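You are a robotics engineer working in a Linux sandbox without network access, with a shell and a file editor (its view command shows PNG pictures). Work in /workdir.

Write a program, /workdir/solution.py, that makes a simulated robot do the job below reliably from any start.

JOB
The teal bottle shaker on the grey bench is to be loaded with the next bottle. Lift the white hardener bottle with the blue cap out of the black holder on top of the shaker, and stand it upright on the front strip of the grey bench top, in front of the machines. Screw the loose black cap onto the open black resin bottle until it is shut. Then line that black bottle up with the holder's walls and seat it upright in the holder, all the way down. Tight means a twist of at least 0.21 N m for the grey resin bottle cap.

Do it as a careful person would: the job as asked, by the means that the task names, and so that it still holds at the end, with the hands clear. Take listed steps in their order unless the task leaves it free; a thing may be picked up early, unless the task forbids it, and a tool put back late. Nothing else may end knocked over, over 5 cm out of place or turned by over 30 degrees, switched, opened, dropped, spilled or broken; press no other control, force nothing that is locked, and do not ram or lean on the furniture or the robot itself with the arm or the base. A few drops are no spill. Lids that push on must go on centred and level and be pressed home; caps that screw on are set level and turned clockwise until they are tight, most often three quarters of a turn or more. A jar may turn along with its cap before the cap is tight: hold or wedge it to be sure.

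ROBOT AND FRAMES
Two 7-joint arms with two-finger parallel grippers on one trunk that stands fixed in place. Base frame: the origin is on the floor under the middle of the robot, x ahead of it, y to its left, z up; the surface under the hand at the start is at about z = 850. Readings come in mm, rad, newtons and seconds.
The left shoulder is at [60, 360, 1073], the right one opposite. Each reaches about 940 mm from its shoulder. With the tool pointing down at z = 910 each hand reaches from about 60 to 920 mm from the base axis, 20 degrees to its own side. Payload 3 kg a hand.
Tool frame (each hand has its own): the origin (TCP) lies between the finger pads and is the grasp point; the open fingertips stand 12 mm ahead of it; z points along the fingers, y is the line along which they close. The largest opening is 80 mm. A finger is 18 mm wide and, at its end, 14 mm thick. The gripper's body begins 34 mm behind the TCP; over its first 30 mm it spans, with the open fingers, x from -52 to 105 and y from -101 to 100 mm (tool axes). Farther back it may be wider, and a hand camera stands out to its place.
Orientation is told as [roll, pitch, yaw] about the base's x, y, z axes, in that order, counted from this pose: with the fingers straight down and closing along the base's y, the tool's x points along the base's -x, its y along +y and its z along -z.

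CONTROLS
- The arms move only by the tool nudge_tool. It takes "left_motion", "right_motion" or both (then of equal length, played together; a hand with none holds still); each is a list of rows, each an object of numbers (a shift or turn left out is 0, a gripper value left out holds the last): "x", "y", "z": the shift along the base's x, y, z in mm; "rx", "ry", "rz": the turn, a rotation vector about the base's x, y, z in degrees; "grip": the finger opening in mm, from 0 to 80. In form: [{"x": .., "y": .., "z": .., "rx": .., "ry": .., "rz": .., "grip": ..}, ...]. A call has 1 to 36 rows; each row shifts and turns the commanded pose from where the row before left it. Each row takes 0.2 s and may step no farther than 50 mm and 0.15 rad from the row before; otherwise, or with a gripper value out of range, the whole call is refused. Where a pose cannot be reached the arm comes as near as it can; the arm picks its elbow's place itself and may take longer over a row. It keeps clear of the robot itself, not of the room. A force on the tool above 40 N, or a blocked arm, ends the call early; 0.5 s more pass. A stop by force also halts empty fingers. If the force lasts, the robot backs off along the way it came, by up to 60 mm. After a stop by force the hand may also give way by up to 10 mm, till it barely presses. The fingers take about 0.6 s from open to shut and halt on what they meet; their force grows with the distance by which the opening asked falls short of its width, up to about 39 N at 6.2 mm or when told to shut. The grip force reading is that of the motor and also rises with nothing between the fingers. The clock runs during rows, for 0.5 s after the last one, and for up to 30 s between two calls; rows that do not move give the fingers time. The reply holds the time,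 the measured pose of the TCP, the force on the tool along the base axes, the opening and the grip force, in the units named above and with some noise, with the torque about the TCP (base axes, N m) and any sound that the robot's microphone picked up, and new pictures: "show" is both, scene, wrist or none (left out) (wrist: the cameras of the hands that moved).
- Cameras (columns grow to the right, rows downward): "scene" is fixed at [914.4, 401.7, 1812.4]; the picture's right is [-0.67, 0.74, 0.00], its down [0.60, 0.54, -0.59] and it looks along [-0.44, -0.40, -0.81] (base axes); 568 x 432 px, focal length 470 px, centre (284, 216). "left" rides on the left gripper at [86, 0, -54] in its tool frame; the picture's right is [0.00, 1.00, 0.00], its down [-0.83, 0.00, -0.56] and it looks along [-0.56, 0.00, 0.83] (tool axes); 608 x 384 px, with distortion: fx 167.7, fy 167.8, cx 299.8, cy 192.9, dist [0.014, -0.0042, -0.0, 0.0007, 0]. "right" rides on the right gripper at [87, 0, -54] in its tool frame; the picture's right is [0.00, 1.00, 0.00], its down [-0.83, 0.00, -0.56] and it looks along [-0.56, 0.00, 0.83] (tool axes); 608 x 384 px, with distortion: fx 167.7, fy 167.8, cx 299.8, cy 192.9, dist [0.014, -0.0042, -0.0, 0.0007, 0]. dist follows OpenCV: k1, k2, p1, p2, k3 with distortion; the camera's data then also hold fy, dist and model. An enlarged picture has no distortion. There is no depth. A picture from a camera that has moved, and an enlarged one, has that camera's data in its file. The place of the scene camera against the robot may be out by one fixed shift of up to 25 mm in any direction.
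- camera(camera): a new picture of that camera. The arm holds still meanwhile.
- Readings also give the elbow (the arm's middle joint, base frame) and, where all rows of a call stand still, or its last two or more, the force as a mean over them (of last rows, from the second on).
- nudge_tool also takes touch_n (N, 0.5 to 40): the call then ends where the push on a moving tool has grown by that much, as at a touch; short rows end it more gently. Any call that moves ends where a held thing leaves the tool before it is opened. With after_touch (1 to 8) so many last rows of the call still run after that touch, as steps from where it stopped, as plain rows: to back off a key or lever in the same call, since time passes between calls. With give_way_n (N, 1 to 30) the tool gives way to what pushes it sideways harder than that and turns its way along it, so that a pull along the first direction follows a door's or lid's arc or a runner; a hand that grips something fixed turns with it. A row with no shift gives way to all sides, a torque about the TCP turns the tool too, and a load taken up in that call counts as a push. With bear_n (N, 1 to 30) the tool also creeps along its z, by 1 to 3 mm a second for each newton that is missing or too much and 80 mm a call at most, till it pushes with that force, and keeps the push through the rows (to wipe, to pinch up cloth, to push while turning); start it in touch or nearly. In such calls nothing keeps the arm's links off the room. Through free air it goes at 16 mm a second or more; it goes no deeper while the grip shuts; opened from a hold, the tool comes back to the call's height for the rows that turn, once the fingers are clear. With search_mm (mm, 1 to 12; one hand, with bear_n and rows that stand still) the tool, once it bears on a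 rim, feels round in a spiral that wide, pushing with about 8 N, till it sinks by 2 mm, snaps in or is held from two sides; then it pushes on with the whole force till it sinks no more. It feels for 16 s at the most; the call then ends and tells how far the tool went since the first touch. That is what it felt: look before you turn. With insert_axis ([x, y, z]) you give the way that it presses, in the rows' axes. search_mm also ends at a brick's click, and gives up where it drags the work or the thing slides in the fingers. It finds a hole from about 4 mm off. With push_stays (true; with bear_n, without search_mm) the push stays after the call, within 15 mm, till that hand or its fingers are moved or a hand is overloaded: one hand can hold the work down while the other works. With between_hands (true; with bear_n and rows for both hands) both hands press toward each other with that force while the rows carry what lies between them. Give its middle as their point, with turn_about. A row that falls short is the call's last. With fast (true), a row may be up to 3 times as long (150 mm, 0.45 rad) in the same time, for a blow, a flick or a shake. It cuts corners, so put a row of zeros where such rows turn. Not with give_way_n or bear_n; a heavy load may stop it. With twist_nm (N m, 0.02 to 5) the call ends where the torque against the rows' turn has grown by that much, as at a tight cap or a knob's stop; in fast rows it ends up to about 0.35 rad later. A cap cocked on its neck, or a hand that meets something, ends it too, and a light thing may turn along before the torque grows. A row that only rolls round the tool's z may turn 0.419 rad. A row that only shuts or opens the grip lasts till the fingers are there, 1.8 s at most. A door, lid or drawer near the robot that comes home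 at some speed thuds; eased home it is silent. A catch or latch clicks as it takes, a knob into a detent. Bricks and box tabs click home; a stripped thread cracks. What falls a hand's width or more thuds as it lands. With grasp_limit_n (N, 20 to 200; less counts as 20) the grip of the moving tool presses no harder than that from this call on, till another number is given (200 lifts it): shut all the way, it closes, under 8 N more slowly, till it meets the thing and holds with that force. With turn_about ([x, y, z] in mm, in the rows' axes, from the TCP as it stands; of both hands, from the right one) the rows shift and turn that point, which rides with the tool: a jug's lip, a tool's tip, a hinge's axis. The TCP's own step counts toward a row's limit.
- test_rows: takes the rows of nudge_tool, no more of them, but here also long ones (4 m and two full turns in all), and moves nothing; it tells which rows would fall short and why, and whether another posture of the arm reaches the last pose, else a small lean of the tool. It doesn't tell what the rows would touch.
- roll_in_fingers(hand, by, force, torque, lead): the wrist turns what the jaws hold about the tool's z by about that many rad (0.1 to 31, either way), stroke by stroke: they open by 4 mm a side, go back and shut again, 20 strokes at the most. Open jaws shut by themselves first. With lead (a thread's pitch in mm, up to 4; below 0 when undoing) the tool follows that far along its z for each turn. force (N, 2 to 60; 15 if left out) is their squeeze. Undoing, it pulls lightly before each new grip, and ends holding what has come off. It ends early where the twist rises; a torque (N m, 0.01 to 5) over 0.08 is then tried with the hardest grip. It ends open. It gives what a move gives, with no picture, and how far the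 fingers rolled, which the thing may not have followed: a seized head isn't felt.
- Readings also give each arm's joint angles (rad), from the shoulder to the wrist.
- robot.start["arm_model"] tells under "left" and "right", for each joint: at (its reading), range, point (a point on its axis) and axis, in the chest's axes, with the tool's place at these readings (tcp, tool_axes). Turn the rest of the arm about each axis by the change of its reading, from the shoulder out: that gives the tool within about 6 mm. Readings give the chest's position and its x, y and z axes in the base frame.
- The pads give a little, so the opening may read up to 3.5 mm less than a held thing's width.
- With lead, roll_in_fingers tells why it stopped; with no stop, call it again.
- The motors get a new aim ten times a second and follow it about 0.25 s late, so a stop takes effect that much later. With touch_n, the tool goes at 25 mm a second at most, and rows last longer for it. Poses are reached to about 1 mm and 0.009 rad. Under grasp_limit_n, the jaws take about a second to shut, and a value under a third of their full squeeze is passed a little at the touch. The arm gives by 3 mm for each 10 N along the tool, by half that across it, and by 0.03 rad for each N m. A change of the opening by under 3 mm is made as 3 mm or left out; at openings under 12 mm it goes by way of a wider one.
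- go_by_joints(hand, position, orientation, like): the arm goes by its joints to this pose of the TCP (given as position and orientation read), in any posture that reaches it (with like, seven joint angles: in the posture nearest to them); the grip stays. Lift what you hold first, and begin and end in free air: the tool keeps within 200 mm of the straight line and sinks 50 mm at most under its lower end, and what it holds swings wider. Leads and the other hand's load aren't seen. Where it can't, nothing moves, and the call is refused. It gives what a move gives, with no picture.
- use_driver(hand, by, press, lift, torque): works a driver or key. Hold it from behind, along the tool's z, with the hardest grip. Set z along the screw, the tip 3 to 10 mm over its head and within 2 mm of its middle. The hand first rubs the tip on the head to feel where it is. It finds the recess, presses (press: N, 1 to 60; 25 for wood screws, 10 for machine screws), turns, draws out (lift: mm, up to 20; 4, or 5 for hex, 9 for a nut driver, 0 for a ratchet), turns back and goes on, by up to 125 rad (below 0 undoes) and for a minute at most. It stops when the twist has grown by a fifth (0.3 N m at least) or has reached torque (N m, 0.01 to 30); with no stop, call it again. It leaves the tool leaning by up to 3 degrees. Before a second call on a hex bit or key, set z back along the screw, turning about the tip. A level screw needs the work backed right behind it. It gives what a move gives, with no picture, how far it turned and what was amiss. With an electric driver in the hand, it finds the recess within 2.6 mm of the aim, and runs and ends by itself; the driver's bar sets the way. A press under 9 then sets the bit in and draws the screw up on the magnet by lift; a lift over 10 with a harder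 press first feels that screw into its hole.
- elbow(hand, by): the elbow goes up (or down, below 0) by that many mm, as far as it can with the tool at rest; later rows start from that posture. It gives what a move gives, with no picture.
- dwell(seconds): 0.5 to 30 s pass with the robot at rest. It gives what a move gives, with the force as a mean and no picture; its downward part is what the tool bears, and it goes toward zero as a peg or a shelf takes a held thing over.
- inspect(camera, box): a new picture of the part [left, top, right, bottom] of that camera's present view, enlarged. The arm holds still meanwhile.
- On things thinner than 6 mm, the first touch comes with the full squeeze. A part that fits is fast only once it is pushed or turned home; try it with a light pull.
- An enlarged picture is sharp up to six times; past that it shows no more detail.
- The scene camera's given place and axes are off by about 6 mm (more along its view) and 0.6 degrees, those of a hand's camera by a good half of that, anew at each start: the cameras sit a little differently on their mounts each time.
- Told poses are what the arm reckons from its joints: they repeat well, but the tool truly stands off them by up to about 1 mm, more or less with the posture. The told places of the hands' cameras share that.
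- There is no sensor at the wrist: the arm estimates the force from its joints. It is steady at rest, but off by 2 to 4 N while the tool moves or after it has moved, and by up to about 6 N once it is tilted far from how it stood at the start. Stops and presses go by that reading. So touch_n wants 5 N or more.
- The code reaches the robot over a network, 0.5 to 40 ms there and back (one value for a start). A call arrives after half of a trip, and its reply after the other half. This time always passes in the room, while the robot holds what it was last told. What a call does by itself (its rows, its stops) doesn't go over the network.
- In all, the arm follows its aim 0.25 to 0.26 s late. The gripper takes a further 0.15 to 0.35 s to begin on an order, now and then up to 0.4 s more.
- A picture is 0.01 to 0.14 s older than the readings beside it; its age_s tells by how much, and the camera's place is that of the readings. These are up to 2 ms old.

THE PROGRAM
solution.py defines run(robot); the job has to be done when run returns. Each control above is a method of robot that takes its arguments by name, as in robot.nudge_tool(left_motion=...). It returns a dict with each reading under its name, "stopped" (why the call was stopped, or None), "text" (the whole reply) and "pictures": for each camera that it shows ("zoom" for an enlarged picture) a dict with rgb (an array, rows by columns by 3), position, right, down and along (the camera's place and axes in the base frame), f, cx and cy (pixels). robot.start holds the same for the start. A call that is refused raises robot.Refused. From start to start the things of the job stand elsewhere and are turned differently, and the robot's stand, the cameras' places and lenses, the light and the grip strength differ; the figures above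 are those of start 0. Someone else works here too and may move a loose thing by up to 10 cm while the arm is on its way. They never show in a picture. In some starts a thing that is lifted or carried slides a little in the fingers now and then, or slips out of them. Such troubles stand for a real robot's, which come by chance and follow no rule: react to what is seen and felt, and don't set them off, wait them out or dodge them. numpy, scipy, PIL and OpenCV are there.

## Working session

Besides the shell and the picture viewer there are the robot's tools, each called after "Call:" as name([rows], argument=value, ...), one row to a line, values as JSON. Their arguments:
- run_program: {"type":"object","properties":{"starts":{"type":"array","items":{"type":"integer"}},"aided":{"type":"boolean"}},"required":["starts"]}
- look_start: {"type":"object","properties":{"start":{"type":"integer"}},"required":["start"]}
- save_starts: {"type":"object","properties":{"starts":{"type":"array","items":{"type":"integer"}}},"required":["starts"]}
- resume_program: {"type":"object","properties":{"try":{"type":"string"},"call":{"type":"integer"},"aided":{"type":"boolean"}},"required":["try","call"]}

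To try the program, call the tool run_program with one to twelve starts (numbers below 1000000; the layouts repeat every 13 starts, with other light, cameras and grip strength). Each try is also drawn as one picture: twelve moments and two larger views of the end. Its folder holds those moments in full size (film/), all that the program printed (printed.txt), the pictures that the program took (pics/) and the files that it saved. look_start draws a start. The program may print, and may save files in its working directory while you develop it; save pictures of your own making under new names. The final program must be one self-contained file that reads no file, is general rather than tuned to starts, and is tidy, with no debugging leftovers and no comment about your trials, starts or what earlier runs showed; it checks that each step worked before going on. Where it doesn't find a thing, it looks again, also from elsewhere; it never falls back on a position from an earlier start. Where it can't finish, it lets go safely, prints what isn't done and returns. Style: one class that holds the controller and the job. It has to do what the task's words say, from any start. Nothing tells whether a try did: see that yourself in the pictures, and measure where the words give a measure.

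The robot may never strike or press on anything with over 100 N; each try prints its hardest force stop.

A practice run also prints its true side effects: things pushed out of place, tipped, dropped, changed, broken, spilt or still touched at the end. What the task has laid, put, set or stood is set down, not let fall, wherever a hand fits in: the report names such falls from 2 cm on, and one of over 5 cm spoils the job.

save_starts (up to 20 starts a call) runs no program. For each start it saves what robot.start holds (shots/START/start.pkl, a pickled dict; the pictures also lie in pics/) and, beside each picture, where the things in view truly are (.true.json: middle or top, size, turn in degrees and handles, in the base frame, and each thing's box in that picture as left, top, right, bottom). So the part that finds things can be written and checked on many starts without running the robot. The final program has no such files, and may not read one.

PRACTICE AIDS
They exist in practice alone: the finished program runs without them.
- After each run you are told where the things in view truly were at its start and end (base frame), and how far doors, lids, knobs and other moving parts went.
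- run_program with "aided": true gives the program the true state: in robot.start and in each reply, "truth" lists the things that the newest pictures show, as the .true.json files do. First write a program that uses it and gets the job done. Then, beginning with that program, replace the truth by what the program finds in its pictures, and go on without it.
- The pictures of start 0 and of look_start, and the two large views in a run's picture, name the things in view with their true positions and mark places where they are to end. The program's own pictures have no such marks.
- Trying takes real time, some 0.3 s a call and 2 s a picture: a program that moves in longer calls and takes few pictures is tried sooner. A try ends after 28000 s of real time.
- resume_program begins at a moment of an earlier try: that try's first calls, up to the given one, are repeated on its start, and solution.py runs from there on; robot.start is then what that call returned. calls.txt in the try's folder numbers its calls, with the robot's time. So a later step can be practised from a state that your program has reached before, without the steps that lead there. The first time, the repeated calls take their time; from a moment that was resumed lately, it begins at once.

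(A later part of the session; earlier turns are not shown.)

Call:
run_program(starts=[330,333,334,336,337,328,329,331], aided=true)

```text
start 330: the program ran to its end; ended at 157 s after 136 calls; force stops 0; side effects: none; picture: runs/020_start330/film.png
truly, at the start (base frame, mm): hardener bottle middle [792.0, -234.0, 1020.0], turned -165.0 degrees; resin bench front edge top [560.0, 310.0, 850.0], turned -90.0 degrees; grey resin bottle middle [554.0, -168.0, 934.0], turned 165.0 degrees; bottle shaker holder well top [790.0, -240.0, 946.0], turned -90.0 degrees; hardener bottle cap middle [792.0, -234.0, 1087.0], turned -165.0 degrees; grey resin bottle cap middle [550.0, -300.0, 860.0], turned 90.0 degrees; stirring stick middle [697.0, -510.0, 920.0], turned 90.0 degrees; ultrasonic cleaner lid middle [804.0, 80.0, 1005.0], turned to -0.0 degrees (shut 0.0, open 95.0); mixing cup middle [570.0, -580.0, 893.0], turned -110.0 degrees; sooty hot end middle [570.0, 100.0, 873.0], turned -90.0 degrees; stirrer pot middle [680.0, -510.0, 890.0], turned 90.0 degrees; bottle shaker mix button middle [695.0, -225.0, 898.0], slid to -0.0 (shut 0.0, open 3.0); sooty hot end middle [570.0, 30.0, 873.0], turned -90.0 degrees; bottle shaker plug middle [740.0, -395.0, 882.0], turned 90.0 degrees; bottle shaker holder middle [790.0, -240.0, 960.0], slid to -0.0 (shut -8.0, open 8.0); ultrasonic cleaner power switch middle [723.0, 150.0, 902.0], turned to -7.0 degrees (shut -7.0, open 7.0)
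truly, at the end (base frame, mm): hardener bottle middle [562.0, 189.0, 924.0], turned -127.0 degrees; resin bench front edge top [560.0, 310.0, 850.0], turned -90.0 degrees; grey resin bottle middle [554.0, -168.0, 934.0], turned 165.0 degrees; bottle shaker holder well top [790.0, -240.0, 946.0], turned -90.0 degrees; stirring stick middle [701.0, -509.0, 920.0], turned 92.0 degrees; mixing cup middle [570.0, -580.0, 893.0], turned -110.0 degrees; grey resin bottle cap middle [579.0, -465.0, 860.0], turned 74.0 degrees; stirrer pot middle [685.0, -509.0, 890.0], turned 90.0 degrees; bottle shaker plug middle [740.0, -395.0, 882.0], turned 90.0 degrees; vacuum pot power switch middle [775.0, -545.0, 905.0], turned to -7.0 degrees (shut -7.0, open 7.0); mixing cup middle [570.0, -670.0, 893.0], turned -82.0 degrees; vacuum pot lid middle [888.0, -640.0, 1074.0], turned to -0.0 degrees (shut 0.0, open 100.0); bottle shaker holder middle [790.0, -240.0, 960.0], slid to -0.0 (shut -8.0, open 8.0); bottle shaker mix button middle [695.0, -225.0, 898.0], slid to -0.0 (shut 0.0, open 3.0); bottle shaker power switch middle [695.0, -185.0, 902.0], turned to -7.0 degrees (shut -7.0, open 7.0); bottle shaker cord middle [831.0, -365.0, 865.0]
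truly, parts that move: ultrasonic cleaner lid turns from 0 (shut) to 95 (open) degrees: -0 at the start, -0 to -0 on the way, -0 at the end; bottle shaker mix button slides from 0 (shut) to 3 (open) mm: -0 at the start, -0 to -0 on the way, -0 at the end; bottle shaker holder slides from -8 (shut) to 8 (open) mm: -0 at the start, -0 to -0 on the way, -0 at the end; ultrasonic cleaner power switch turns from -7 (shut) to 7 (open) degrees: -7 at the start, -7 to -7 on the way, -7 at the end; bottle shaker power switch turns from -7 (shut) to 7 (open) degrees: -7 at the start, -7 to -7 on the way, -7 at the end; vacuum pot power switch turns from -7 (shut) to 7 (open) degrees: -7 at the start, -7 to -7 on the way, -7 at the end; ultrasonic cleaner clean button slides from 0 (shut) to 3 (open) mm: -0 at the start, -0 to -0 on the way, -0 at the end; curing chamber door turns from 0 (shut) to 110 (open) degrees: 0 at the start, 0 to 0 on the way, 0 at the end
INJ drop cap 4.3 shut_bottle>take_from_side>stand_by>travel
Could not screw the cap onto the resin bottle: the black cap slipped out of the fingers
Could not screw the cap onto the resin bottle: the right hand was stopped: stopped in row 4 (right hand): the force on the tool changed by as much as was asked; the commanded pose now lies on the row's line, as far along as the tool got
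Could not screw the cap onto the resin bottle: the right hand was stopped: stopped in row 4 (right hand): the force on the tool changed by as much as was asked; the commanded pose now lies on the row's line, as far along as the tool got
Could not screw the cap onto the resin bottle: the right hand was stopped: stopped in row 4 (right hand): the force on the tool changed by as much as was asked; the commanded pose now lies on the row's line, as far along as the tool got
Could not screw the cap onto the resin bottle: the right hand was stopped: stopped in row 4 (right hand): the force on the tool changed by as much as was asked; the commanded pose now lies on the row's line, as far along as the tool got
Not done: screw the cap onto the resin bottle; seat the resin bottle in the holder; see that the hardener still stands on the strip

start 333: the program ran to its end; ended at 344 s after 239 calls; force stops 0; side effects: none; picture: runs/020_start333/film.png
truly, at the start (base frame, mm): hardener bottle middle [740.0, -190.0, 1020.0], turned 90.0 degrees; resin bench front edge top [510.0, 360.0, 850.0], turned -90.0 degrees; grey resin bottle middle [532.0, -93.0, 934.0], turned 99.0 degrees; bottle shaker holder well top [740.0, -190.0, 946.0], turned -90.0 degrees; hardener bottle cap middle [740.0, -190.0, 1087.0], turned 90.0 degrees; ultrasonic cleaner lid middle [754.0, 130.0, 1005.0], turned to -0.0 degrees (shut 0.0, open 95.0); ultrasonic cleaner power switch middle [674.0, 200.0, 902.0], turned to -7.0 degrees (shut -7.0, open 7.0); ultrasonic cleaner clean button middle [674.0, 155.0, 898.0], slid to -0.0 (shut 0.0, open 3.0); stirring stick middle [646.0, -460.0, 920.0], turned 90.0 degrees; sooty hot end middle [520.0, 150.0, 873.0], turned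 -90.0 degrees; sooty hot end middle [520.0, 80.0, 873.0], turned -90.0 degrees; curing chamber door middle [662.0, 466.0, 1044.0], turned to 0.0 degrees (shut 0.0, open 110.0); bottle shaker holder middle [740.0, -190.0, 960.0], slid to -0.0 (shut -8.0, open 8.0); bottle shaker plug middle [690.0, -345.0, 882.0], turned 90.0 degrees; stirrer pot middle [630.0, -460.0, 890.0], turned 90.0 degrees; bottle shaker mix button middle [645.0, -175.0, 898.0], slid to -0.0 (shut 0.0, open 3.0)
truly, at the end (base frame, mm): hardener bottle middle [511.0, 237.0, 924.0], turned 133.0 degrees; resin bench front edge top [510.0, 360.0, 850.0], turned -90.0 degrees; grey resin bottle middle [739.0, -190.0, 1030.0], turned 91.0 degrees; hardener bottle cap middle [511.0, 237.0, 991.0], turned 133.0 degrees; sooty hot end middle [520.0, 150.0, 873.0], turned -90.0 degrees; ultrasonic cleaner lid middle [754.0, 130.0, 1005.0], turned to -0.0 degrees (shut 0.0, open 95.0); sooty hot end middle [520.0, 80.0, 873.0], turned -90.0 degrees; ultrasonic cleaner power switch middle [674.0, 200.0, 902.0], turned to -7.0 degrees (shut -7.0, open 7.0); ultrasonic cleaner clean button middle [674.0, 155.0, 898.0], slid to -0.0 (shut 0.0, open 3.0); curing chamber door middle [662.0, 466.0, 1044.0], turned to 0.0 degrees (shut 0.0, open 110.0); washed resin rabbit middle [514.0, 510.0, 882.0], turned -90.0 degrees; washed resin castle middle [510.0, 410.0, 882.0], turned -90.0 degrees
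truly, parts that move: ultrasonic cleaner lid turns from 0 (shut) to 95 (open) degrees: -0 at the start, -0 to -0 on the way, -0 at the end; ultrasonic cleaner power switch turns from -7 (shut) to 7 (open) degrees: -7 at the start, -7 to -7 on the way, -7 at the end; ultrasonic cleaner clean button slides from 0 (shut) to 3 (open) mm: -0 at the start, -0 to -0 on the way, -0 at the end; curing chamber door turns from 0 (shut) to 110 (open) degrees: 0 at the start, 0 to 0 on the way, 0 at the end; bottle shaker holder slides from -8 (shut) to 8 (open) mm: -0 at the start, -0.1 to -0 on the way, -0.1 at the end; bottle shaker mix button slides from 0 (shut) to 3 (open) mm: -0 at the start, -0 to -0 on the way, -0 at the end; vacuum pot power switch turns from -7 (shut) to 7 (open) degrees: -7 at the start, -7 to -7 on the way, -7 at the end; vacuum pot lid turns from 0 (shut) to 100 (open) degrees: -0 at the start, -0 to -0 on the way, -0 at the end
Could not stand the hardener on the front strip: the hardener slipped out of the fingers
INJ drop cap 4.6 shut_bottle>take_from_side>stand_by>travel
Could not screw the cap onto the resin bottle: the black cap slipped out of the fingers
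Could not seat the resin bottle in the holder: the resin bottle does not come to rest at its place
The shaker is loaded.

start 334: the program ran to its end; ended at 138 s after 126 calls; force stops 0; side effects: none; picture: runs/020_start334/film.png
truly, at the start (base frame, mm): hardener bottle middle [740.0, -190.0, 1020.0], turned 90.0 degrees; resin bench front edge top [510.0, 360.0, 850.0], turned -90.0 degrees; grey resin bottle middle [514.0, -119.0, 934.0], turned 30.0 degrees; hardener bottle cap middle [740.0, -190.0, 1087.0], turned 90.0 degrees; stirring stick middle [646.0, -460.0, 920.0], turned 90.0 degrees; ultrasonic cleaner lid middle [754.0, 130.0, 1005.0], turned to -0.0 degrees (shut 0.0, open 95.0); stirrer pot middle [630.0, -460.0, 890.0], turned 90.0 degrees; bottle shaker plug middle [690.0, -345.0, 882.0], turned 90.0 degrees; mixing cup middle [520.0, -530.0, 893.0], turned -110.0 degrees; vacuum pot power switch middle [725.0, -495.0, 905.0], turned to -7.0 degrees (shut -7.0, open 7.0); sooty hot end middle [520.0, 80.0, 873.0], turned -90.0 degrees; ultrasonic cleaner clean button middle [674.0, 155.0, 898.0], slid to -0.0 (shut 0.0, open 3.0); bottle shaker holder middle [740.0, -190.0, 960.0], slid to -0.0 (shut -8.0, open 8.0); vacuum pot lid middle [838.0, -590.0, 1074.0], turned to -0.0 degrees (shut 0.0, open 100.0); sooty hot end middle [520.0, 150.0, 873.0], turned -90.0 degrees; ultrasonic cleaner power switch middle [674.0, 200.0, 902.0], turned to -7.0 degrees (shut -7.0, open 7.0)
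truly, at the end (base frame, mm): hardener bottle middle [510.0, 237.0, 924.0], turned 129.0 degrees; resin bench front edge top [510.0, 360.0, 850.0], turned -90.0 degrees; grey resin bottle middle [514.0, -119.0, 934.0], turned 30.0 degrees; bottle shaker holder well top [740.0, -190.0, 946.0], turned -90.0 degrees; bottle shaker holder middle [740.0, -190.0, 960.0], slid to 0.0 (shut -8.0, open 8.0); bottle shaker power switch middle [645.0, -135.0, 902.0], turned to -7.0 degrees (shut -7.0, open 7.0); bottle shaker mix button middle [645.0, -175.0, 898.0], slid to -0.0 (shut 0.0, open 3.0); grey resin bottle cap middle [596.0, -95.0, 860.0], turned 99.0 degrees; ultrasonic cleaner lid middle [754.0, 130.0, 1005.0], turned to -0.0 degrees (shut 0.0, open 95.0); bottle shaker middle [740.0, -190.0, 892.0], turned -90.0 degrees; sooty hot end middle [520.0, 80.0, 873.0], turned -90.0 degrees; ultrasonic cleaner clean button middle [674.0, 155.0, 898.0], slid to -0.0 (shut 0.0, open 3.0); hardener bottle cap middle [510.0, 237.0, 991.0], turned 129.0 degrees; bottle shaker plug middle [690.0, -345.0, 882.0], turned 90.0 degrees; sooty hot end middle [520.0, 150.0, 873.0], turned -90.0 degrees; curing chamber door middle [662.0, 466.0, 1044.0], turned to 0.0 degrees (shut 0.0, open 110.0)
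truly, parts that move: ultrasonic cleaner lid turns from 0 (shut) to 95 (open) degrees: -0 at the start, -0 to -0 on the way, -0 at the end; vacuum pot power switch turns from -7 (shut) to 7 (open) degrees: -7 at the start, -7 to -7 on the way, -7 at the end; ultrasonic cleaner clean button slides from 0 (shut) to 3 (open) mm: -0 at the start, -0 to -0 on the way, -0 at the end; bottle shaker holder slides from -8 (shut) to 8 (open) mm: -0 at the start, -0 to -0 on the way, 0 at the end; vacuum pot lid turns from 0 (shut) to 100 (open) degrees: -0 at the start, -0 to -0 on the way, -0 at the end; ultrasonic cleaner power switch turns from -7 (shut) to 7 (open) degrees: -7 at the start, -7 to -7 on the way, -7 at the end; bottle shaker mix button slides from 0 (shut) to 3 (open) mm: -0 at the start, -0 to -0 on the way, -0 at the end; vacuum pot valve turns from 0 (shut) to 90 (open) degrees: 0 at the start, 0 to 0 on the way, 0 at the end
INJ drop cap 5.2 shut_bottle>take_from_side>stand_by>travel
Could not screw the cap onto the resin bottle: the black cap slipped out of the fingers
Could not screw the cap onto the resin bottle: there is no room for the hand at the cap
Could not screw the cap onto the resin bottle: there is no room for the hand at the cap
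Could not screw the cap onto the resin bottle: there is no room for the hand at the cap
Could not screw the cap onto the resin bottle: there is no room for the hand at the cap
Not done: screw the cap onto the resin bottle; seat the resin bottle in the holder; see that the hardener still stands on the strip

start 336: the program ran to its end; ended at 174 s after 167 calls; force stops 0; side effects: grey resin/cap on the floor; picture: runs/020_start336/film.png
truly, at the start (base frame, mm): hardener bottle middle [835.0, -236.0, 1020.0], turned 173.0 degrees; resin bench front edge top [610.0, 310.0, 850.0], turned -90.0 degrees; grey resin bottle middle [608.0, -156.0, 934.0], turned -88.0 degrees; hardener bottle cap middle [835.0, -236.0, 1087.0], turned 173.0 degrees; sooty hot end middle [620.0, 100.0, 873.0], turned -90.0 degrees; curing chamber door middle [762.0, 416.0, 1044.0], turned to 0.0 degrees (shut 0.0, open 110.0); grey resin bottle cap middle [600.0, -300.0, 860.0], turned 90.0 degrees; ultrasonic cleaner lid middle [854.0, 80.0, 1005.0], turned to -0.0 degrees (shut 0.0, open 95.0); sooty hot end middle [620.0, 30.0, 873.0], turned -90.0 degrees; ultrasonic cleaner power switch middle [774.0, 150.0, 902.0], turned to -7.0 degrees (shut -7.0, open 7.0); ultrasonic cleaner clean button middle [774.0, 105.0, 898.0], slid to -0.0 (shut 0.0, open 3.0); bottle shaker mix button middle [745.0, -225.0, 898.0], slid to -0.0 (shut 0.0, open 3.0); bottle shaker holder middle [840.0, -240.0, 960.0], slid to -0.0 (shut -8.0, open 8.0); stirring stick middle [746.0, -510.0, 920.0], turned 90.0 degrees; washed resin castle middle [610.0, 360.0, 882.0], turned -90.0 degrees; bottle shaker power switch middle [745.0, -185.0, 902.0], turned to -7.0 degrees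 (shut -7.0, open 7.0)
truly, at the end (base frame, mm): hardener bottle middle [612.0, 186.0, 924.0], turned -152.0 degrees; resin bench front edge top [610.0, 310.0, 850.0], turned -90.0 degrees; grey resin bottle middle [608.0, -156.0, 934.0], turned -88.0 degrees; bottle shaker mix button middle [745.0, -225.0, 898.0], slid to -0.0 (shut 0.0, open 3.0); bottle shaker power switch middle [745.0, -185.0, 902.0], turned to -7.0 degrees (shut -7.0, open 7.0); bottle shaker holder middle [840.0, -240.0, 960.0], slid to 0.0 (shut -8.0, open 8.0); bottle shaker plug middle [790.0, -395.0, 882.0], turned 90.0 degrees; stirring stick middle [746.0, -510.0, 920.0], turned 90.0 degrees; bottle shaker middle [840.0, -240.0, 892.0], turned -90.0 degrees
truly, parts that move: curing chamber door turns from 0 (shut) to 110 (open) degrees: 0 at the start, 0 to 0 on the way, 0 at the end; ultrasonic cleaner lid turns from 0 (shut) to 95 (open) degrees: -0 at the start, -0 to -0 on the way, -0 at the end; ultrasonic cleaner power switch turns from -7 (shut) to 7 (open) degrees: -7 at the start, -7 to -7 on the way, -7 at the end; ultrasonic cleaner clean button slides from 0 (shut) to 3 (open) mm: -0 at the start, -0 to -0 on the way, -0 at the end; bottle shaker mix button slides from 0 (shut) to 3 (open) mm: -0 at the start, -0 to -0 on the way, -0 at the end; bottle shaker holder slides from -8 (shut) to 8 (open) mm: -0 at the start, -0 to -0 on the way, 0 at the end; bottle shaker power switch turns from -7 (shut) to 7 (open) degrees: -7 at the start, -7 to -7 on the way, -7 at the end; vacuum pot power switch turns from -7 (shut) to 7 (open) degrees: -7 at the start, -7 to -7 on the way, -7 at the end
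INJ drop cap 3.8 shut_bottle>pick_cap>pick>rise
Could not screw the cap onto the resin bottle: the black cap slipped out of the fingers
Could not screw the cap onto the resin bottle: the black cap is nowhere to be seen standing upright
Could not screw the cap onto the resin bottle: the black cap is nowhere to be seen standing upright
Could not screw the cap onto the resin bottle: the black cap is nowhere to be seen standing upright
Could not screw the cap onto the resin bottle: the black cap is nowhere to be seen standing upright
Not done: screw the cap onto the resin bottle; seat the resin bottle in the holder; see that the hardener still stands on the strip

start 337: the program ran to its end; ended at 303 s after 193 calls; force stops 0; side effects: none; picture: runs/020_start337/film.png
truly, at the start (base frame, mm): hardener bottle middle [790.0, -140.0, 1020.0], turned 90.0 degrees; resin bench front edge top [560.0, 410.0, 850.0], turned -90.0 degrees; grey resin bottle middle [562.0, -35.0, 934.0], turned 48.0 degrees; hardener bottle cap middle [790.0, -140.0, 1087.0], turned 90.0 degrees; sooty hot end middle [570.0, 130.0, 873.0], turned -90.0 degrees; sooty hot end middle [570.0, 200.0, 873.0], turned -90.0 degrees; grey resin bottle cap middle [550.0, -200.0, 860.0], turned 90.0 degrees; ultrasonic cleaner lid middle [804.0, 180.0, 1005.0], turned to -0.0 degrees (shut 0.0, open 95.0); stirring stick middle [696.0, -410.0, 920.0], turned 90.0 degrees; ultrasonic cleaner clean button middle [724.0, 205.0, 898.0], slid to -0.0 (shut 0.0, open 3.0); bottle shaker mix button middle [695.0, -125.0, 898.0], slid to -0.0 (shut 0.0, open 3.0); ultrasonic cleaner power switch middle [723.0, 250.0, 902.0], turned to -7.0 degrees (shut -7.0, open 7.0);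 bottle shaker holder middle [790.0, -140.0, 960.0], slid to -0.0 (shut -8.0, open 8.0); bottle shaker plug middle [740.0, -295.0, 882.0], turned 90.0 degrees; bottle shaker power switch middle [695.0, -85.0, 902.0], turned to -7.0 degrees (shut -7.0, open 7.0); mixing cup middle [570.0, -480.0, 893.0], turned -110.0 degrees
truly, at the end (base frame, mm): hardener bottle middle [561.0, 288.0, 924.0], turned 125.0 degrees; resin bench front edge top [560.0, 410.0, 850.0], turned -90.0 degrees; grey resin bottle middle [789.0, -139.0, 1030.0], turned 90.0 degrees; bottle shaker holder well top [790.0, -140.0, 946.0], turned -90.0 degrees; hardener bottle cap middle [561.0, 288.0, 991.0], turned 125.0 degrees; sooty hot end middle [570.0, 130.0, 873.0], turned -90.0 degrees; sooty hot end middle [570.0, 200.0, 873.0], turned -90.0 degrees; ultrasonic cleaner lid middle [804.0, 180.0, 1005.0], turned to -0.0 degrees (shut 0.0, open 95.0); ultrasonic cleaner clean button middle [724.0, 205.0, 898.0], slid to -0.0 (shut 0.0, open 3.0); ultrasonic cleaner power switch middle [723.0, 250.0, 902.0], turned to -7.0 degrees (shut -7.0, open 7.0); washed resin rabbit middle [564.0, 560.0, 882.0], turned -90.0 degrees
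truly, parts that move: ultrasonic cleaner lid turns from 0 (shut) to 95 (open) degrees: -0 at the start, -0 to -0 on the way, -0 at the end; ultrasonic cleaner clean button slides from 0 (shut) to 3 (open) mm: -0 at the start, -0 to -0 on the way, -0 at the end; bottle shaker mix button slides from 0 (shut) to 3 (open) mm: -0 at the start, -0 to -0 on the way, -0 at the end; ultrasonic cleaner power switch turns from -7 (shut) to 7 (open) degrees: -7 at the start, -7 to -7 on the way, -7 at the end; bottle shaker holder slides from -8 (shut) to 8 (open) mm: -0 at the start, -0 to -0 on the way, -0 at the end; bottle shaker power switch turns from -7 (shut) to 7 (open) degrees: -7 at the start, -7 to -7 on the way, -7 at the end; vacuum pot power switch turns from -7 (shut) to 7 (open) degrees: -7 at the start, -7 to -7 on the way, -7 at the end; curing chamber door turns from 0 (shut) to 110 (open) degrees: 0 at the start, 0 to 0 on the way, 0 at the end
INJ drop cap 4.6 shut_bottle>take_from_side>stand_by>travel
Could not screw the cap onto the resin bottle: the black cap slipped out of the fingers
The shaker is loaded.

start 328: the program ran to its end; ended at 263 s after 176 calls; force stops 0; side effects: none; picture: runs/020_start328/film.png
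truly, at the start (base frame, mm): hardener bottle middle [740.0, -190.0, 1020.0], turned 90.0 degrees; resin bench front edge top [510.0, 360.0, 850.0], turned -90.0 degrees; grey resin bottle middle [517.0, -115.0, 934.0], turned 100.0 degrees; bottle shaker holder well top [740.0, -190.0, 946.0], turned -90.0 degrees; ultrasonic cleaner lid middle [754.0, 130.0, 1005.0], turned to -0.0 degrees (shut 0.0, open 95.0); hardener bottle cap middle [740.0, -190.0, 1087.0], turned 90.0 degrees; ultrasonic cleaner power switch middle [674.0, 200.0, 902.0], turned to -7.0 degrees (shut -7.0, open 7.0); ultrasonic cleaner clean button middle [674.0, 155.0, 898.0], slid to -0.0 (shut 0.0, open 3.0); curing chamber door middle [662.0, 466.0, 1044.0], turned to 0.0 degrees (shut 0.0, open 110.0); bottle shaker holder middle [740.0, -190.0, 960.0], slid to -0.0 (shut -8.0, open 8.0); sooty hot end middle [520.0, 150.0, 873.0], turned -90.0 degrees; sooty hot end middle [520.0, 80.0, 873.0], turned -90.0 degrees; stirring stick middle [646.0, -460.0, 920.0], turned 90.0 degrees; bottle shaker plug middle [690.0, -345.0, 882.0], turned 90.0 degrees; bottle shaker mix button middle [645.0, -175.0, 898.0], slid to -0.0 (shut 0.0, open 3.0); vacuum pot lid middle [838.0, -590.0, 1074.0], turned to -0.0 degrees (shut 0.0, open 100.0)
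truly, at the end (base frame, mm): hardener bottle middle [511.0, 236.0, 924.0], turned 129.0 degrees; resin bench front edge top [510.0, 360.0, 850.0], turned -90.0 degrees; grey resin bottle middle [739.0, -189.0, 1030.0], turned 92.0 degrees; bottle shaker holder well top [740.0, -190.0, 946.0], turned -90.0 degrees; hardener bottle cap middle [511.0, 236.0, 991.0], turned 129.0 degrees; sooty hot end middle [520.0, 150.0, 873.0], turned -90.0 degrees; ultrasonic cleaner lid middle [754.0, 130.0, 1005.0], turned to -0.0 degrees (shut 0.0, open 95.0); sooty hot end middle [520.0, 80.0, 873.0], turned -90.0 degrees; ultrasonic cleaner power switch middle [674.0, 200.0, 902.0], turned to -7.0 degrees (shut -7.0, open 7.0); ultrasonic cleaner clean button middle [674.0, 155.0, 898.0], slid to -0.0 (shut 0.0, open 3.0); curing chamber door middle [662.0, 466.0, 1044.0], turned to 0.0 degrees (shut 0.0, open 110.0); washed resin rabbit middle [514.0, 510.0, 882.0], turned -90.0 degrees; washed resin castle middle [510.0, 410.0, 882.0], turned -90.0 degrees
truly, parts that move: ultrasonic cleaner lid turns from 0 (shut) to 95 (open) degrees: -0 at the start, -0 to -0 on the way, -0 at the end; ultrasonic cleaner power switch turns from -7 (shut) to 7 (open) degrees: -7 at the start, -7 to -7 on the way, -7 at the end; ultrasonic cleaner clean button slides from 0 (shut) to 3 (open) mm: -0 at the start, -0 to -0 on the way, -0 at the end; curing chamber door turns from 0 (shut) to 110 (open) degrees: 0 at the start, 0 to 0 on the way, 0 at the end; bottle shaker holder slides from -8 (shut) to 8 (open) mm: -0 at the start, -0 to 0.1 on the way, 0.1 at the end; bottle shaker mix button slides from 0 (shut) to 3 (open) mm: -0 at the start, -0 to -0 on the way, -0 at the end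; vacuum pot lid turns from 0 (shut) to 100 (open) degrees: -0 at the start, -0 to -0 on the way, -0 at the end; bottle shaker power switch turns from -7 (shut) to 7 (open) degrees: -7 at the start, -7 to -7 on the way, -7 at the end
INJ drop cap 4.6 shut_bottle>take_from_side>stand_by>travel
Could not screw the cap onto the resin bottle: the black cap slipped out of the fingers
The shaker is loaded.

start 329: the program ran to its end; ended at 129 s after 117 calls; force stops 0; side effects: none; picture: runs/020_start329/film.png
truly, at the start (base frame, mm): hardener bottle middle [790.0, -190.0, 1020.0], turned 90.0 degrees; resin bench front edge top [560.0, 360.0, 850.0], turned -90.0 degrees; grey resin bottle middle [564.0, -86.0, 934.0], turned -156.0 degrees; hardener bottle cap middle [790.0, -190.0, 1087.0], turned 90.0 degrees; sooty hot end middle [570.0, 150.0, 873.0], turned -90.0 degrees; grey resin bottle cap middle [550.0, -250.0, 860.0], turned 90.0 degrees; ultrasonic cleaner lid middle [804.0, 130.0, 1005.0], turned to -0.0 degrees (shut 0.0, open 95.0); sooty hot end middle [570.0, 80.0, 873.0], turned -90.0 degrees; stirring stick middle [696.0, -460.0, 920.0], turned 90.0 degrees; ultrasonic cleaner power switch middle [724.0, 200.0, 902.0], turned to -7.0 degrees (shut -7.0, open 7.0); ultrasonic cleaner clean button middle [724.0, 155.0, 898.0], slid to -0.0 (shut 0.0, open 3.0); bottle shaker mix button middle [695.0, -175.0, 898.0], slid to -0.0 (shut 0.0, open 3.0); bottle shaker holder middle [790.0, -190.0, 960.0], slid to -0.0 (shut -8.0, open 8.0); bottle shaker plug middle [740.0, -345.0, 882.0], turned 90.0 degrees; stirrer pot middle [680.0, -460.0, 890.0], turned 90.0 degrees; mixing cup middle [570.0, -530.0, 893.0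], turned -110.0 degrees
truly, at the end (base frame, mm): hardener bottle middle [560.0, 235.0, 924.0], turned 126.0 degrees; resin bench front edge top [560.0, 360.0, 850.0], turned -90.0 degrees; grey resin bottle middle [564.0, -86.0, 934.0], turned -157.0 degrees; bottle shaker holder well top [790.0, -190.0, 946.0], turned -90.0 degrees; bottle shaker power switch middle [695.0, -135.0, 902.0], turned to -7.0 degrees (shut -7.0, open 7.0); bottle shaker mix button middle [695.0, -175.0, 898.0], slid to -0.0 (shut 0.0, open 3.0); grey resin bottle cap middle [556.0, -145.0, 860.0], turned 90.0 degrees; bottle shaker holder middle [790.0, -190.0, 960.0], slid to 0.5 (shut -8.0, open 8.0); bottle shaker middle [790.0, -190.0, 892.0], turned -90.0 degrees; sooty hot end middle [570.0, 80.0, 873.0], turned -90.0 degrees; bottle shaker plug middle [740.0, -345.0, 882.0], turned 90.0 degrees; ultrasonic cleaner lid middle [804.0, 130.0, 1005.0], turned to -0.0 degrees (shut 0.0, open 95.0); hardener bottle cap middle [560.0, 235.0, 991.0], turned 126.0 degrees; stirring stick middle [696.0, -460.0, 920.0], turned 90.0 degrees; sooty hot end middle [570.0, 150.0, 873.0], turned -90.0 degrees; washed resin rabbit middle [564.0, 510.0, 882.0], turned -90.0 degrees
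truly, parts that move: ultrasonic cleaner lid turns from 0 (shut) to 95 (open) degrees: -0 at the start, -0 to -0 on the way, -0 at the end; ultrasonic cleaner power switch turns from -7 (shut) to 7 (open) degrees: -7 at the start, -7 to -7 on the way, -7 at the end; ultrasonic cleaner clean button slides from 0 (shut) to 3 (open) mm: -0 at the start, -0 to -0 on the way, -0 at the end; bottle shaker mix button slides from 0 (shut) to 3 (open) mm: -0 at the start, -0 to -0 on the way, -0 at the end; bottle shaker holder slides from -8 (shut) to 8 (open) mm: -0 at the start, -0 to 0.5 on the way, 0.5 at the end; bottle shaker power switch turns from -7 (shut) to 7 (open) degrees: -7 at the start, -7 to -7 on the way, -7 at the end; vacuum pot power switch turns from -7 (shut) to 7 (open) degrees: -7 at the start, -7 to -7 on the way, -7 at the end; curing chamber door turns from 0 (shut) to 110 (open) degrees: 0 at the start, 0 to 0 on the way, 0 at the end
INJ drop cap 5.1 shut_bottle>take_from_side>stand_by>travel
Could not screw the cap onto the resin bottle: the black cap slipped out of the fingers
Could not screw the cap onto the resin bottle: there is no room for the hand at the cap
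Could not screw the cap onto the resin bottle: there is no room for the hand at the cap
Could not screw the cap onto the resin bottle: there is no room for the hand at the cap
Could not screw the cap onto the resin bottle: there is no room for the hand at the cap
Not done: screw the cap onto the resin bottle; seat the resin bottle in the holder; see that the hardener still stands on the strip

start 331: the program ran to its end; ended at 268 s after 177 calls; force stops 0; side effects: none; picture: runs/020_start331/film.png
truly, at the start (base frame, mm): hardener bottle middle [840.0, -190.0, 1020.0], turned 90.0 degrees; resin bench front edge top [610.0, 360.0, 850.0], turned -90.0 degrees; grey resin bottle middle [640.0, -98.0, 934.0], turned 62.0 degrees; bottle shaker holder well top [840.0, -190.0, 946.0], turned -90.0 degrees; curing chamber door middle [762.0, 466.0, 1044.0], turned to 0.0 degrees (shut 0.0, open 110.0); ultrasonic cleaner lid middle [854.0, 130.0, 1005.0], turned to -0.0 degrees (shut 0.0, open 95.0); ultrasonic cleaner power switch middle [774.0, 200.0, 902.0], turned to -7.0 degrees (shut -7.0, open 7.0); hardener bottle cap middle [840.0, -190.0, 1087.0], turned 90.0 degrees; grey resin bottle cap middle [600.0, -250.0, 860.0], turned 90.0 degrees; ultrasonic cleaner clean button middle [774.0, 155.0, 898.0], slid to -0.0 (shut 0.0, open 3.0); sooty hot end middle [620.0, 150.0, 873.0], turned -90.0 degrees; stirring stick middle [746.0, -460.0, 920.0], turned 90.0 degrees; mixing cup middle [620.0, -530.0, 893.0], turned -110.0 degrees; washed resin castle middle [610.0, 410.0, 882.0], turned -90.0 degrees; sooty hot end middle [620.0, 80.0, 873.0], turned -90.0 degrees; curing chamber cure button middle [755.0, 462.0, 896.0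], slid to -0.0 (shut 0.0, open 3.0)
truly, at the end (base frame, mm): hardener bottle middle [609.0, 238.0, 924.0], turned 125.0 degrees; resin bench front edge top [610.0, 360.0, 850.0], turned -90.0 degrees; grey resin bottle middle [840.0, -190.0, 1030.0], turned 90.0 degrees; bottle shaker holder well top [840.0, -190.0, 946.0], turned -90.0 degrees; hardener bottle cap middle [609.0, 238.0, 991.0], turned 125.0 degrees; sooty hot end middle [620.0, 150.0, 873.0], turned -90.0 degrees; sooty hot end middle [620.0, 80.0, 873.0], turned -90.0 degrees; ultrasonic cleaner lid middle [854.0, 130.0, 1005.0], turned to -0.0 degrees (shut 0.0, open 95.0); ultrasonic cleaner clean button middle [774.0, 155.0, 898.0], slid to -0.0 (shut 0.0, open 3.0); ultrasonic cleaner power switch middle [774.0, 200.0, 902.0], turned to -7.0 degrees (shut -7.0, open 7.0)
truly, parts that move: curing chamber door turns from 0 (shut) to 110 (open) degrees: 0 at the start, 0 to 0 on the way, 0 at the end; ultrasonic cleaner lid turns from 0 (shut) to 95 (open) degrees: -0 at the start, -0 to -0 on the way, -0 at the end; ultrasonic cleaner power switch turns from -7 (shut) to 7 (open) degrees: -7 at the start, -7 to -7 on the way, -7 at the end; ultrasonic cleaner clean button slides from 0 (shut) to 3 (open) mm: -0 at the start, -0 to -0 on the way, -0 at the end; curing chamber cure button slides from 0 (shut) to 3 (open) mm: -0 at the start, -0 to -0 on the way, -0 at the end; bottle shaker mix button slides from 0 (shut) to 3 (open) mm: -0 at the start, -0 to -0 on the way, -0 at the end; bottle shaker power switch turns from -7 (shut) to 7 (open) degrees: -7 at the start, -7 to -7 on the way, -7 at the end; bottle shaker holder slides from -8 (shut) to 8 (open) mm: -0 at the start, -0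 to -0 on the way, 0 at the end
INJ drop cap 4.0 shut_bottle>pick_cap>pick>rise
Could not screw the cap onto the resin bottle: the black cap slipped out of the fingers
The shaker is loaded.
```

```bash
cd /workdir
grep -n -v -E 'survey' runs/020_start333/log.txt | grep -E 'seat_bottle|SLID|NOW grey resin bottle \[|PRINT|label' | cut -c1-250; python dev/sum.py 020_start337 020_start328 020_start331 | grep -v '^\s*$' | grep -v -E 'PRINT' | cut -c1-200
```

```text
17:[52 51s] SLID hardener bottle [   2.5   -0.1 -147.     0. ] was [  0.1  -0.1 -67.5   1. ] tcp [ 739.5 -190.9 1167. ]
19:[52 51s] PRINT Could not stand the hardener on the front strip: the hardener slipped out of the fingers
29:[97 117s] SLID grey resin bottle cap [   0.1   -0.7 -324.7    0. ] was [-0.1  0.  -5.8  0. ] tcp [ 499.9 -249.3 1184.7]
31:[97 117s] PRINT Could not screw the cap onto the resin bottle: the black cap slipped out of the fingers
42:[153 220s] fit28 seat_bottle>measure_holder holder [ 740.7 -191.   946.6] d0 [ 0.3 -0.7  0.6] tilt 0.0 sup 0.98 err [ 0.7 -1.   0.6] ttilt None
43:[158 225s] fit29 seat_bottle>find>locate resin bottle [531.  -94.7 850.6] d0 [-0.7  0.5  0.6] tilt 0.4 sup 1.00 err [ 0.2 -1.3  0.6] ttilt 0
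44:[162 228s] fit30 seat_bottle>turn_to_walls>confirm>locate resin bottle [531.5 -94.2 850. ] d0 [1.3 1.1 0. ] tilt 0.4 sup 0.98 err [ 0.6 -0.7  0. ] ttilt 0
45:[162 228s] label None 4.0
46:[167 235s] fit31 seat_bottle>turn_to_walls>confirm>locate resin bottle [531.6 -95.1 850.4] d0 [1.4 0.2 0.4] tilt 0.3 sup 0.66 err [ 1.2 -1.9  0.4] ttilt 0
47:[167 235s] label 4.742242751327623 4.0
48:[172 242s] fit32 seat_bottle>pick>confirm>locate resin bottle [531.7 -94.5 849.3] d0 [ 1.5  0.8 -0.7] tilt 0.5 sup 0.87 err [ 0.2 -0.9 -0.7] ttilt 0
49:[180 253s] fit33 seat_bottle>put_down>lower_onto>in_hand resin bottle [ 554.4 -192.4 1023.6] d0 [-6.4 -1.6  0.3] tilt 1.9 sup 0.27 err [-3.5 -1.1 21.5] ttilt 0
50:[180 253s] fit34 seat_bottle>put_down>lower_onto>in_hand resin bottle [ 557.9 -191.6 1016.1] d0 [-2.9 -0.8 -0.2] tilt 0.4 sup 0.30 err [-4.1 -1.3 14.1] ttilt 0
51:[180 253s] fit35 seat_bottle>put_down>lower_onto>in_hand resin bottle [ 565.2 -189.6 1023.9] d0 [-12.1  -3.   -0.3] tilt 2.5 sup 0.18 err [-4.7 -1.4 21.8] ttilt 0
52:[180 253s] fit36 seat_bottle>put_down>lower_onto>in_hand resin bottle [ 563.9 -190.1 1015.5] d0 [-14.1  -3.6  -1.7] tilt 1.6 sup 0.23 err [-3.4 -1.2 13.5] ttilt 0
53:[180 253s] fit37 seat_bottle>put_down>lower_onto>in_hand resin bottle [ 553.3 -192.7 1024.6] d0 [8.9 2.2 0.4] tilt 3.8 sup 0.25 err [ 0.7 -0.1 22.2] ttilt 0
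54:[180 253s] fit38 seat_bottle>put_down>lower_onto>in_hand resin bottle [ 557.4 -191.7 1016.3] d0 [13.8  3.4 -1. ] tilt 1.6 sup 0.24 err [-1.2 -0.6 14.2] ttilt 0
55:[180 253s] fit39 seat_bottle>put_down>lower_onto>in_hand resin bottle [ 597.1 -181.7 1030. ] d0 [3.6 0.9 3.2] tilt 14.5 sup 0.10 err [-5.3 -1.6 22.9] ttilt 0
56:[180 253s] fit40 seat_bottle>put_down>lower_onto>in_hand resin bottle [ 583.2 -185.2 1018.1] d0 [-11.6  -2.9  -1.9] tilt 8.4 sup 0.15 err [-2.8 -1.  14.4] ttilt 0
57:[180 253s] fit41 seat_bottle>put_down>lower_onto>in_hand resin bottle [ 524.6 -199.9 1028.6] d0 [-3.5 -0.9  1.7] tilt 12.8 sup 0.12 err [-3.6 -1.2 22.5] ttilt 0
58:[180 253s] fit42 seat_bottle>put_down>lower_onto>in_hand resin bottle [ 522.7 -200.3 1021.4] d0 [-4.  -1.   1.4] tilt 13.4 sup 0.10 err [-3.8 -1.2 15. ] ttilt 0
59:[183 263s] nudge_tool seat_bottle>put_down>lower_onto>lower_to_touch [ 740.8 -189.7 1129.2] w 38.2 ['stopped in row 25 (right hand): the force on the tool changed by as much as was asked; the commanded pose now ']
60:[188 267s] fit43 seat_bottle>put_down>lower_onto>in_hand resin bottle [ 556.1 -192.6 1022.7] d0 [-5.2 -1.2  0.1] tilt 0.6 sup 0.21 err [-6.2 -2.2 21.7] ttilt 0
61:[188 267s] fit44 seat_bottle>put_down>lower_onto>in_hand resin bottle [ 559.1 -191.9 1015.3] d0 [-2.2 -0.5 -0.3] tilt 0.5 sup 0.31 err [-3.6 -1.6 14.3] ttilt 0
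62:[188 267s] fit45 seat_bottle>put_down>lower_onto>in_hand resin bottle [ 568.8 -189.4 1023.7] d0 [-9.  -2.   0.2] tilt 3.1 sup 0.18 err [-3.8 -1.5 22.4] ttilt 0
63:[188 267s] fit46 seat_bottle>put_down>lower_onto>in_hand resin bottle [ 571.7 -188.9 1016.3] d0 [-6.8 -1.6 -0.2] tilt 3.6 sup 0.17 err [-2.2 -1.2 15. ] ttilt 0
64:[188 267s] fit47 seat_bottle>put_down>lower_onto>in_hand resin bottle [ 554.8 -193.  1023.2] d0 [10.   2.4 -0.3] tilt 3.8 sup 0.22 err [ 1.4 -0.4 21.8] ttilt 0
65:[188 267s] fit48 seat_bottle>put_down>lower_onto>in_hand resin bottle [ 558.9 -192.  1015.4] d0 [14.8  3.5 -1.1] tilt 0.9 sup 0.29 err [-2.6 -1.4 14.4] ttilt 0
66:[188 267s] fit49 seat_bottle>put_down>lower_onto>in_hand resin bottle [ 590.2 -184.4 1024.4] d0 [-3.8 -0.9 -1.7] tilt 11.6 sup 0.11 err [-5.5 -2.1 20.1] ttilt 0
67:[188 267s] fit50 seat_bottle>put_down>lower_onto>in_hand resin bottle [ 591.1 -184.1 1018.4] d0 [-4.3 -1.  -0.9] tilt 11.4 sup 0.18 err [-3.9 -1.7 14.2] ttilt 0
68:[188 267s] fit51 seat_bottle>put_down>lower_onto>in_hand resin bottle [ 527.  -199.7 1026.3] d0 [-1.6 -0.3  0.1] tilt 12.1 sup 0.14 err [-4.1 -1.7 21.7] ttilt 0
69:[188 267s] fit52 seat_bottle>put_down>lower_onto>in_hand resin bottle [ 527.9 -199.5 1021.1] d0 [0.8 0.2 1.8] tilt 12.8 sup 0.13 err [-1.1 -1.1 16.1] ttilt 0
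70:[191 276s] nudge_tool seat_bottle>put_down>lower_onto>lower_to_touch [ 741.  -190.  1129.3] w 38.2 ['stopped in row 25 (right hand): the force on the tool changed by as much as was asked; the commanded pose now ']
71:[191 276s] PRINT Could not seat the resin bottle in the holder: the resin bottle does not come to rest at its place
83:[205 297s] fit63 seat_bottle>find>locate resin bottle [532.6 -92.6 850.7] d0 [-0.6  0.7  0.7] tilt 0.3 sup 1.00 err [-0.3 -0.1  0.7] ttilt 0
84:[209 300s] fit64 seat_bottle>turn_to_walls>confirm>locate resin bottle [532.7 -92.7 849.7] d0 [ 1.   0.4 -0.3] tilt 0.4 sup 0.95 err [-0.2 -0.2 -0.3] ttilt 0
85:[209 300s] label None 4.0
86:[214 307s] fit65 seat_bottle>turn_to_walls>confirm>locate resin bottle [532.6 -93.2 850.2] d0 [ 0.9 -0.1  0.2] tilt 0.4 sup 0.68 err [ 0.6 -1.2  0.2] ttilt 0
87:[214 307s] label 4.728639401501837 4.0
88:[219 314s] fit66 seat_bottle>pick>confirm>locate resin bottle [533.3 -93.  849.3] d0 [ 1.5  0.1 -0.7] tilt 0.5 sup 0.92 err [-0.2 -0.3 -0.8] ttilt 0
89:[227 325s] fit67 seat_bottle>put_down>lower_onto>in_hand resin bottle [ 563.4 -190.1 1023.4] d0 [ 2.1  0.4 -0. ] tilt 0.9 sup 0.81 err [-1.2 -0.8 -0.6] ttilt 0
90:[230 335s] nudge_tool seat_bottle>put_down>lower_onto>lower_to_touch [ 741.  -191.  1108.1] w 39.6 ['stopped in row 33 (right hand): the force on the tool changed by as much as was asked; the commanded pose now ']
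91:[234 338s] fit68 seat_bottle>confirm>locate resin bottle [ 738.3 -190.9  945.6] d0 [-2.4  0.  -0.4] tilt 0.2 sup 0.96 err [-0.  -0.8 -0.4] ttilt 0
93:[239 344s] PRINT The shaker is loaded.
020_start337 
   [1 0s] INJ plan cap 4.638842310498748
   {worst 0.27 [4, 4]} {spot [560.6 287.2 ] [560.0, 410.0]} <991.3> 
   [79 92s] SLID grey resin bottle cap [  -1.1   26.7 -324.4    0. ] was [-0.6 -0.4 -6.1  0. ] tcp [ 553.1 -188.7 1184.4]
   [79 92s] nudge_tool shut_bottle>take_from_side>stand_by>travel [ 553.1 -188.7 1184.4] w 0.0 ['heard: thud']
   <1034.> 
   [118 146s] NOW grey resin bottle cap [ 561.  -36. 1052.] was [ 562.  -36. 1028.] tilt 180
   [119 148s] NOW grey resin bottle cap [ 547.  -34. 1057.] was [ 561.  -36. 1052.] tilt 180
   [121 152s] NOW grey resin bottle cap [ 562.  -36. 1048.] was [ 547.  -34. 1059.] tilt 0
   [122 154s] NOW grey resin bottle cap [ 562.  -36. 1037.] was [ 562.  -36. 1048.] tilt 0
   [123 155s] NOW grey resin bottle cap [ 562.  -36. 1028.] was [ 562.  -36. 1037.] tilt 0
   <1185.3> 
   [124 173s] NOW grey resin bottle cap [ 564.  -37. 1015.] was [ 562.  -36. 1028.] tilt 1
   <search [2.3, -1.0, 0.3]> <rolled: 4.451 tight> <twist row 3> {-43.29 -44.0} (pick #30 bottle s0.60 e1 t0.2) <1108.3> LOADED
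020_start328 
   [1 0s] INJ plan cap 4.564942959824465
   {worst 0.21 [4, 4]} {spot [509.4 236.8 ] [510.0, 360.0]} <990.7> 
   [79 93s] SLID grey resin bottle cap [   0.5    0.1 -325.2    0. ] was [-0.1 -1.  -6.7  0. ] tcp [ 498.5 -249.1 1185.2]
   [79 93s] nudge_tool shut_bottle>take_from_side>stand_by>travel [ 498.5 -249.1 1185.2] w 0.0 ['heard: thud']
   <1034.2> <search [1.8, 1.2, 0.1]> <rolled: 4.643 tight> <twist row 3> {None 5.0} {4.9767 5.0} <1108.9> LOADED
020_start331 
   [1 0s] INJ plan cap 3.9770097080074835
   {worst 0.22 [4, 4]} {spot [611.1 238.4 ] [610.0, 360.0]} <991.3> 
   [78 94s] SLID grey resin bottle cap [  92.8  -40.  -325.9    0. ] was [ 0.4  0.8 -6.5  0. ] tcp [ 599.2 -251.  1185.9]
   [78 94s] nudge_tool shut_bottle>pick_cap>pick>rise [ 599.2 -251.  1185.9] w 0.0 ['heard: thud']
   <1033.6> <search [-1.4, 1.5, -13.3]> <rolled: 4.363 tight> <twist row 7> {None -28.0} {-28.56 -28.0} <1107.5> LOADED
```

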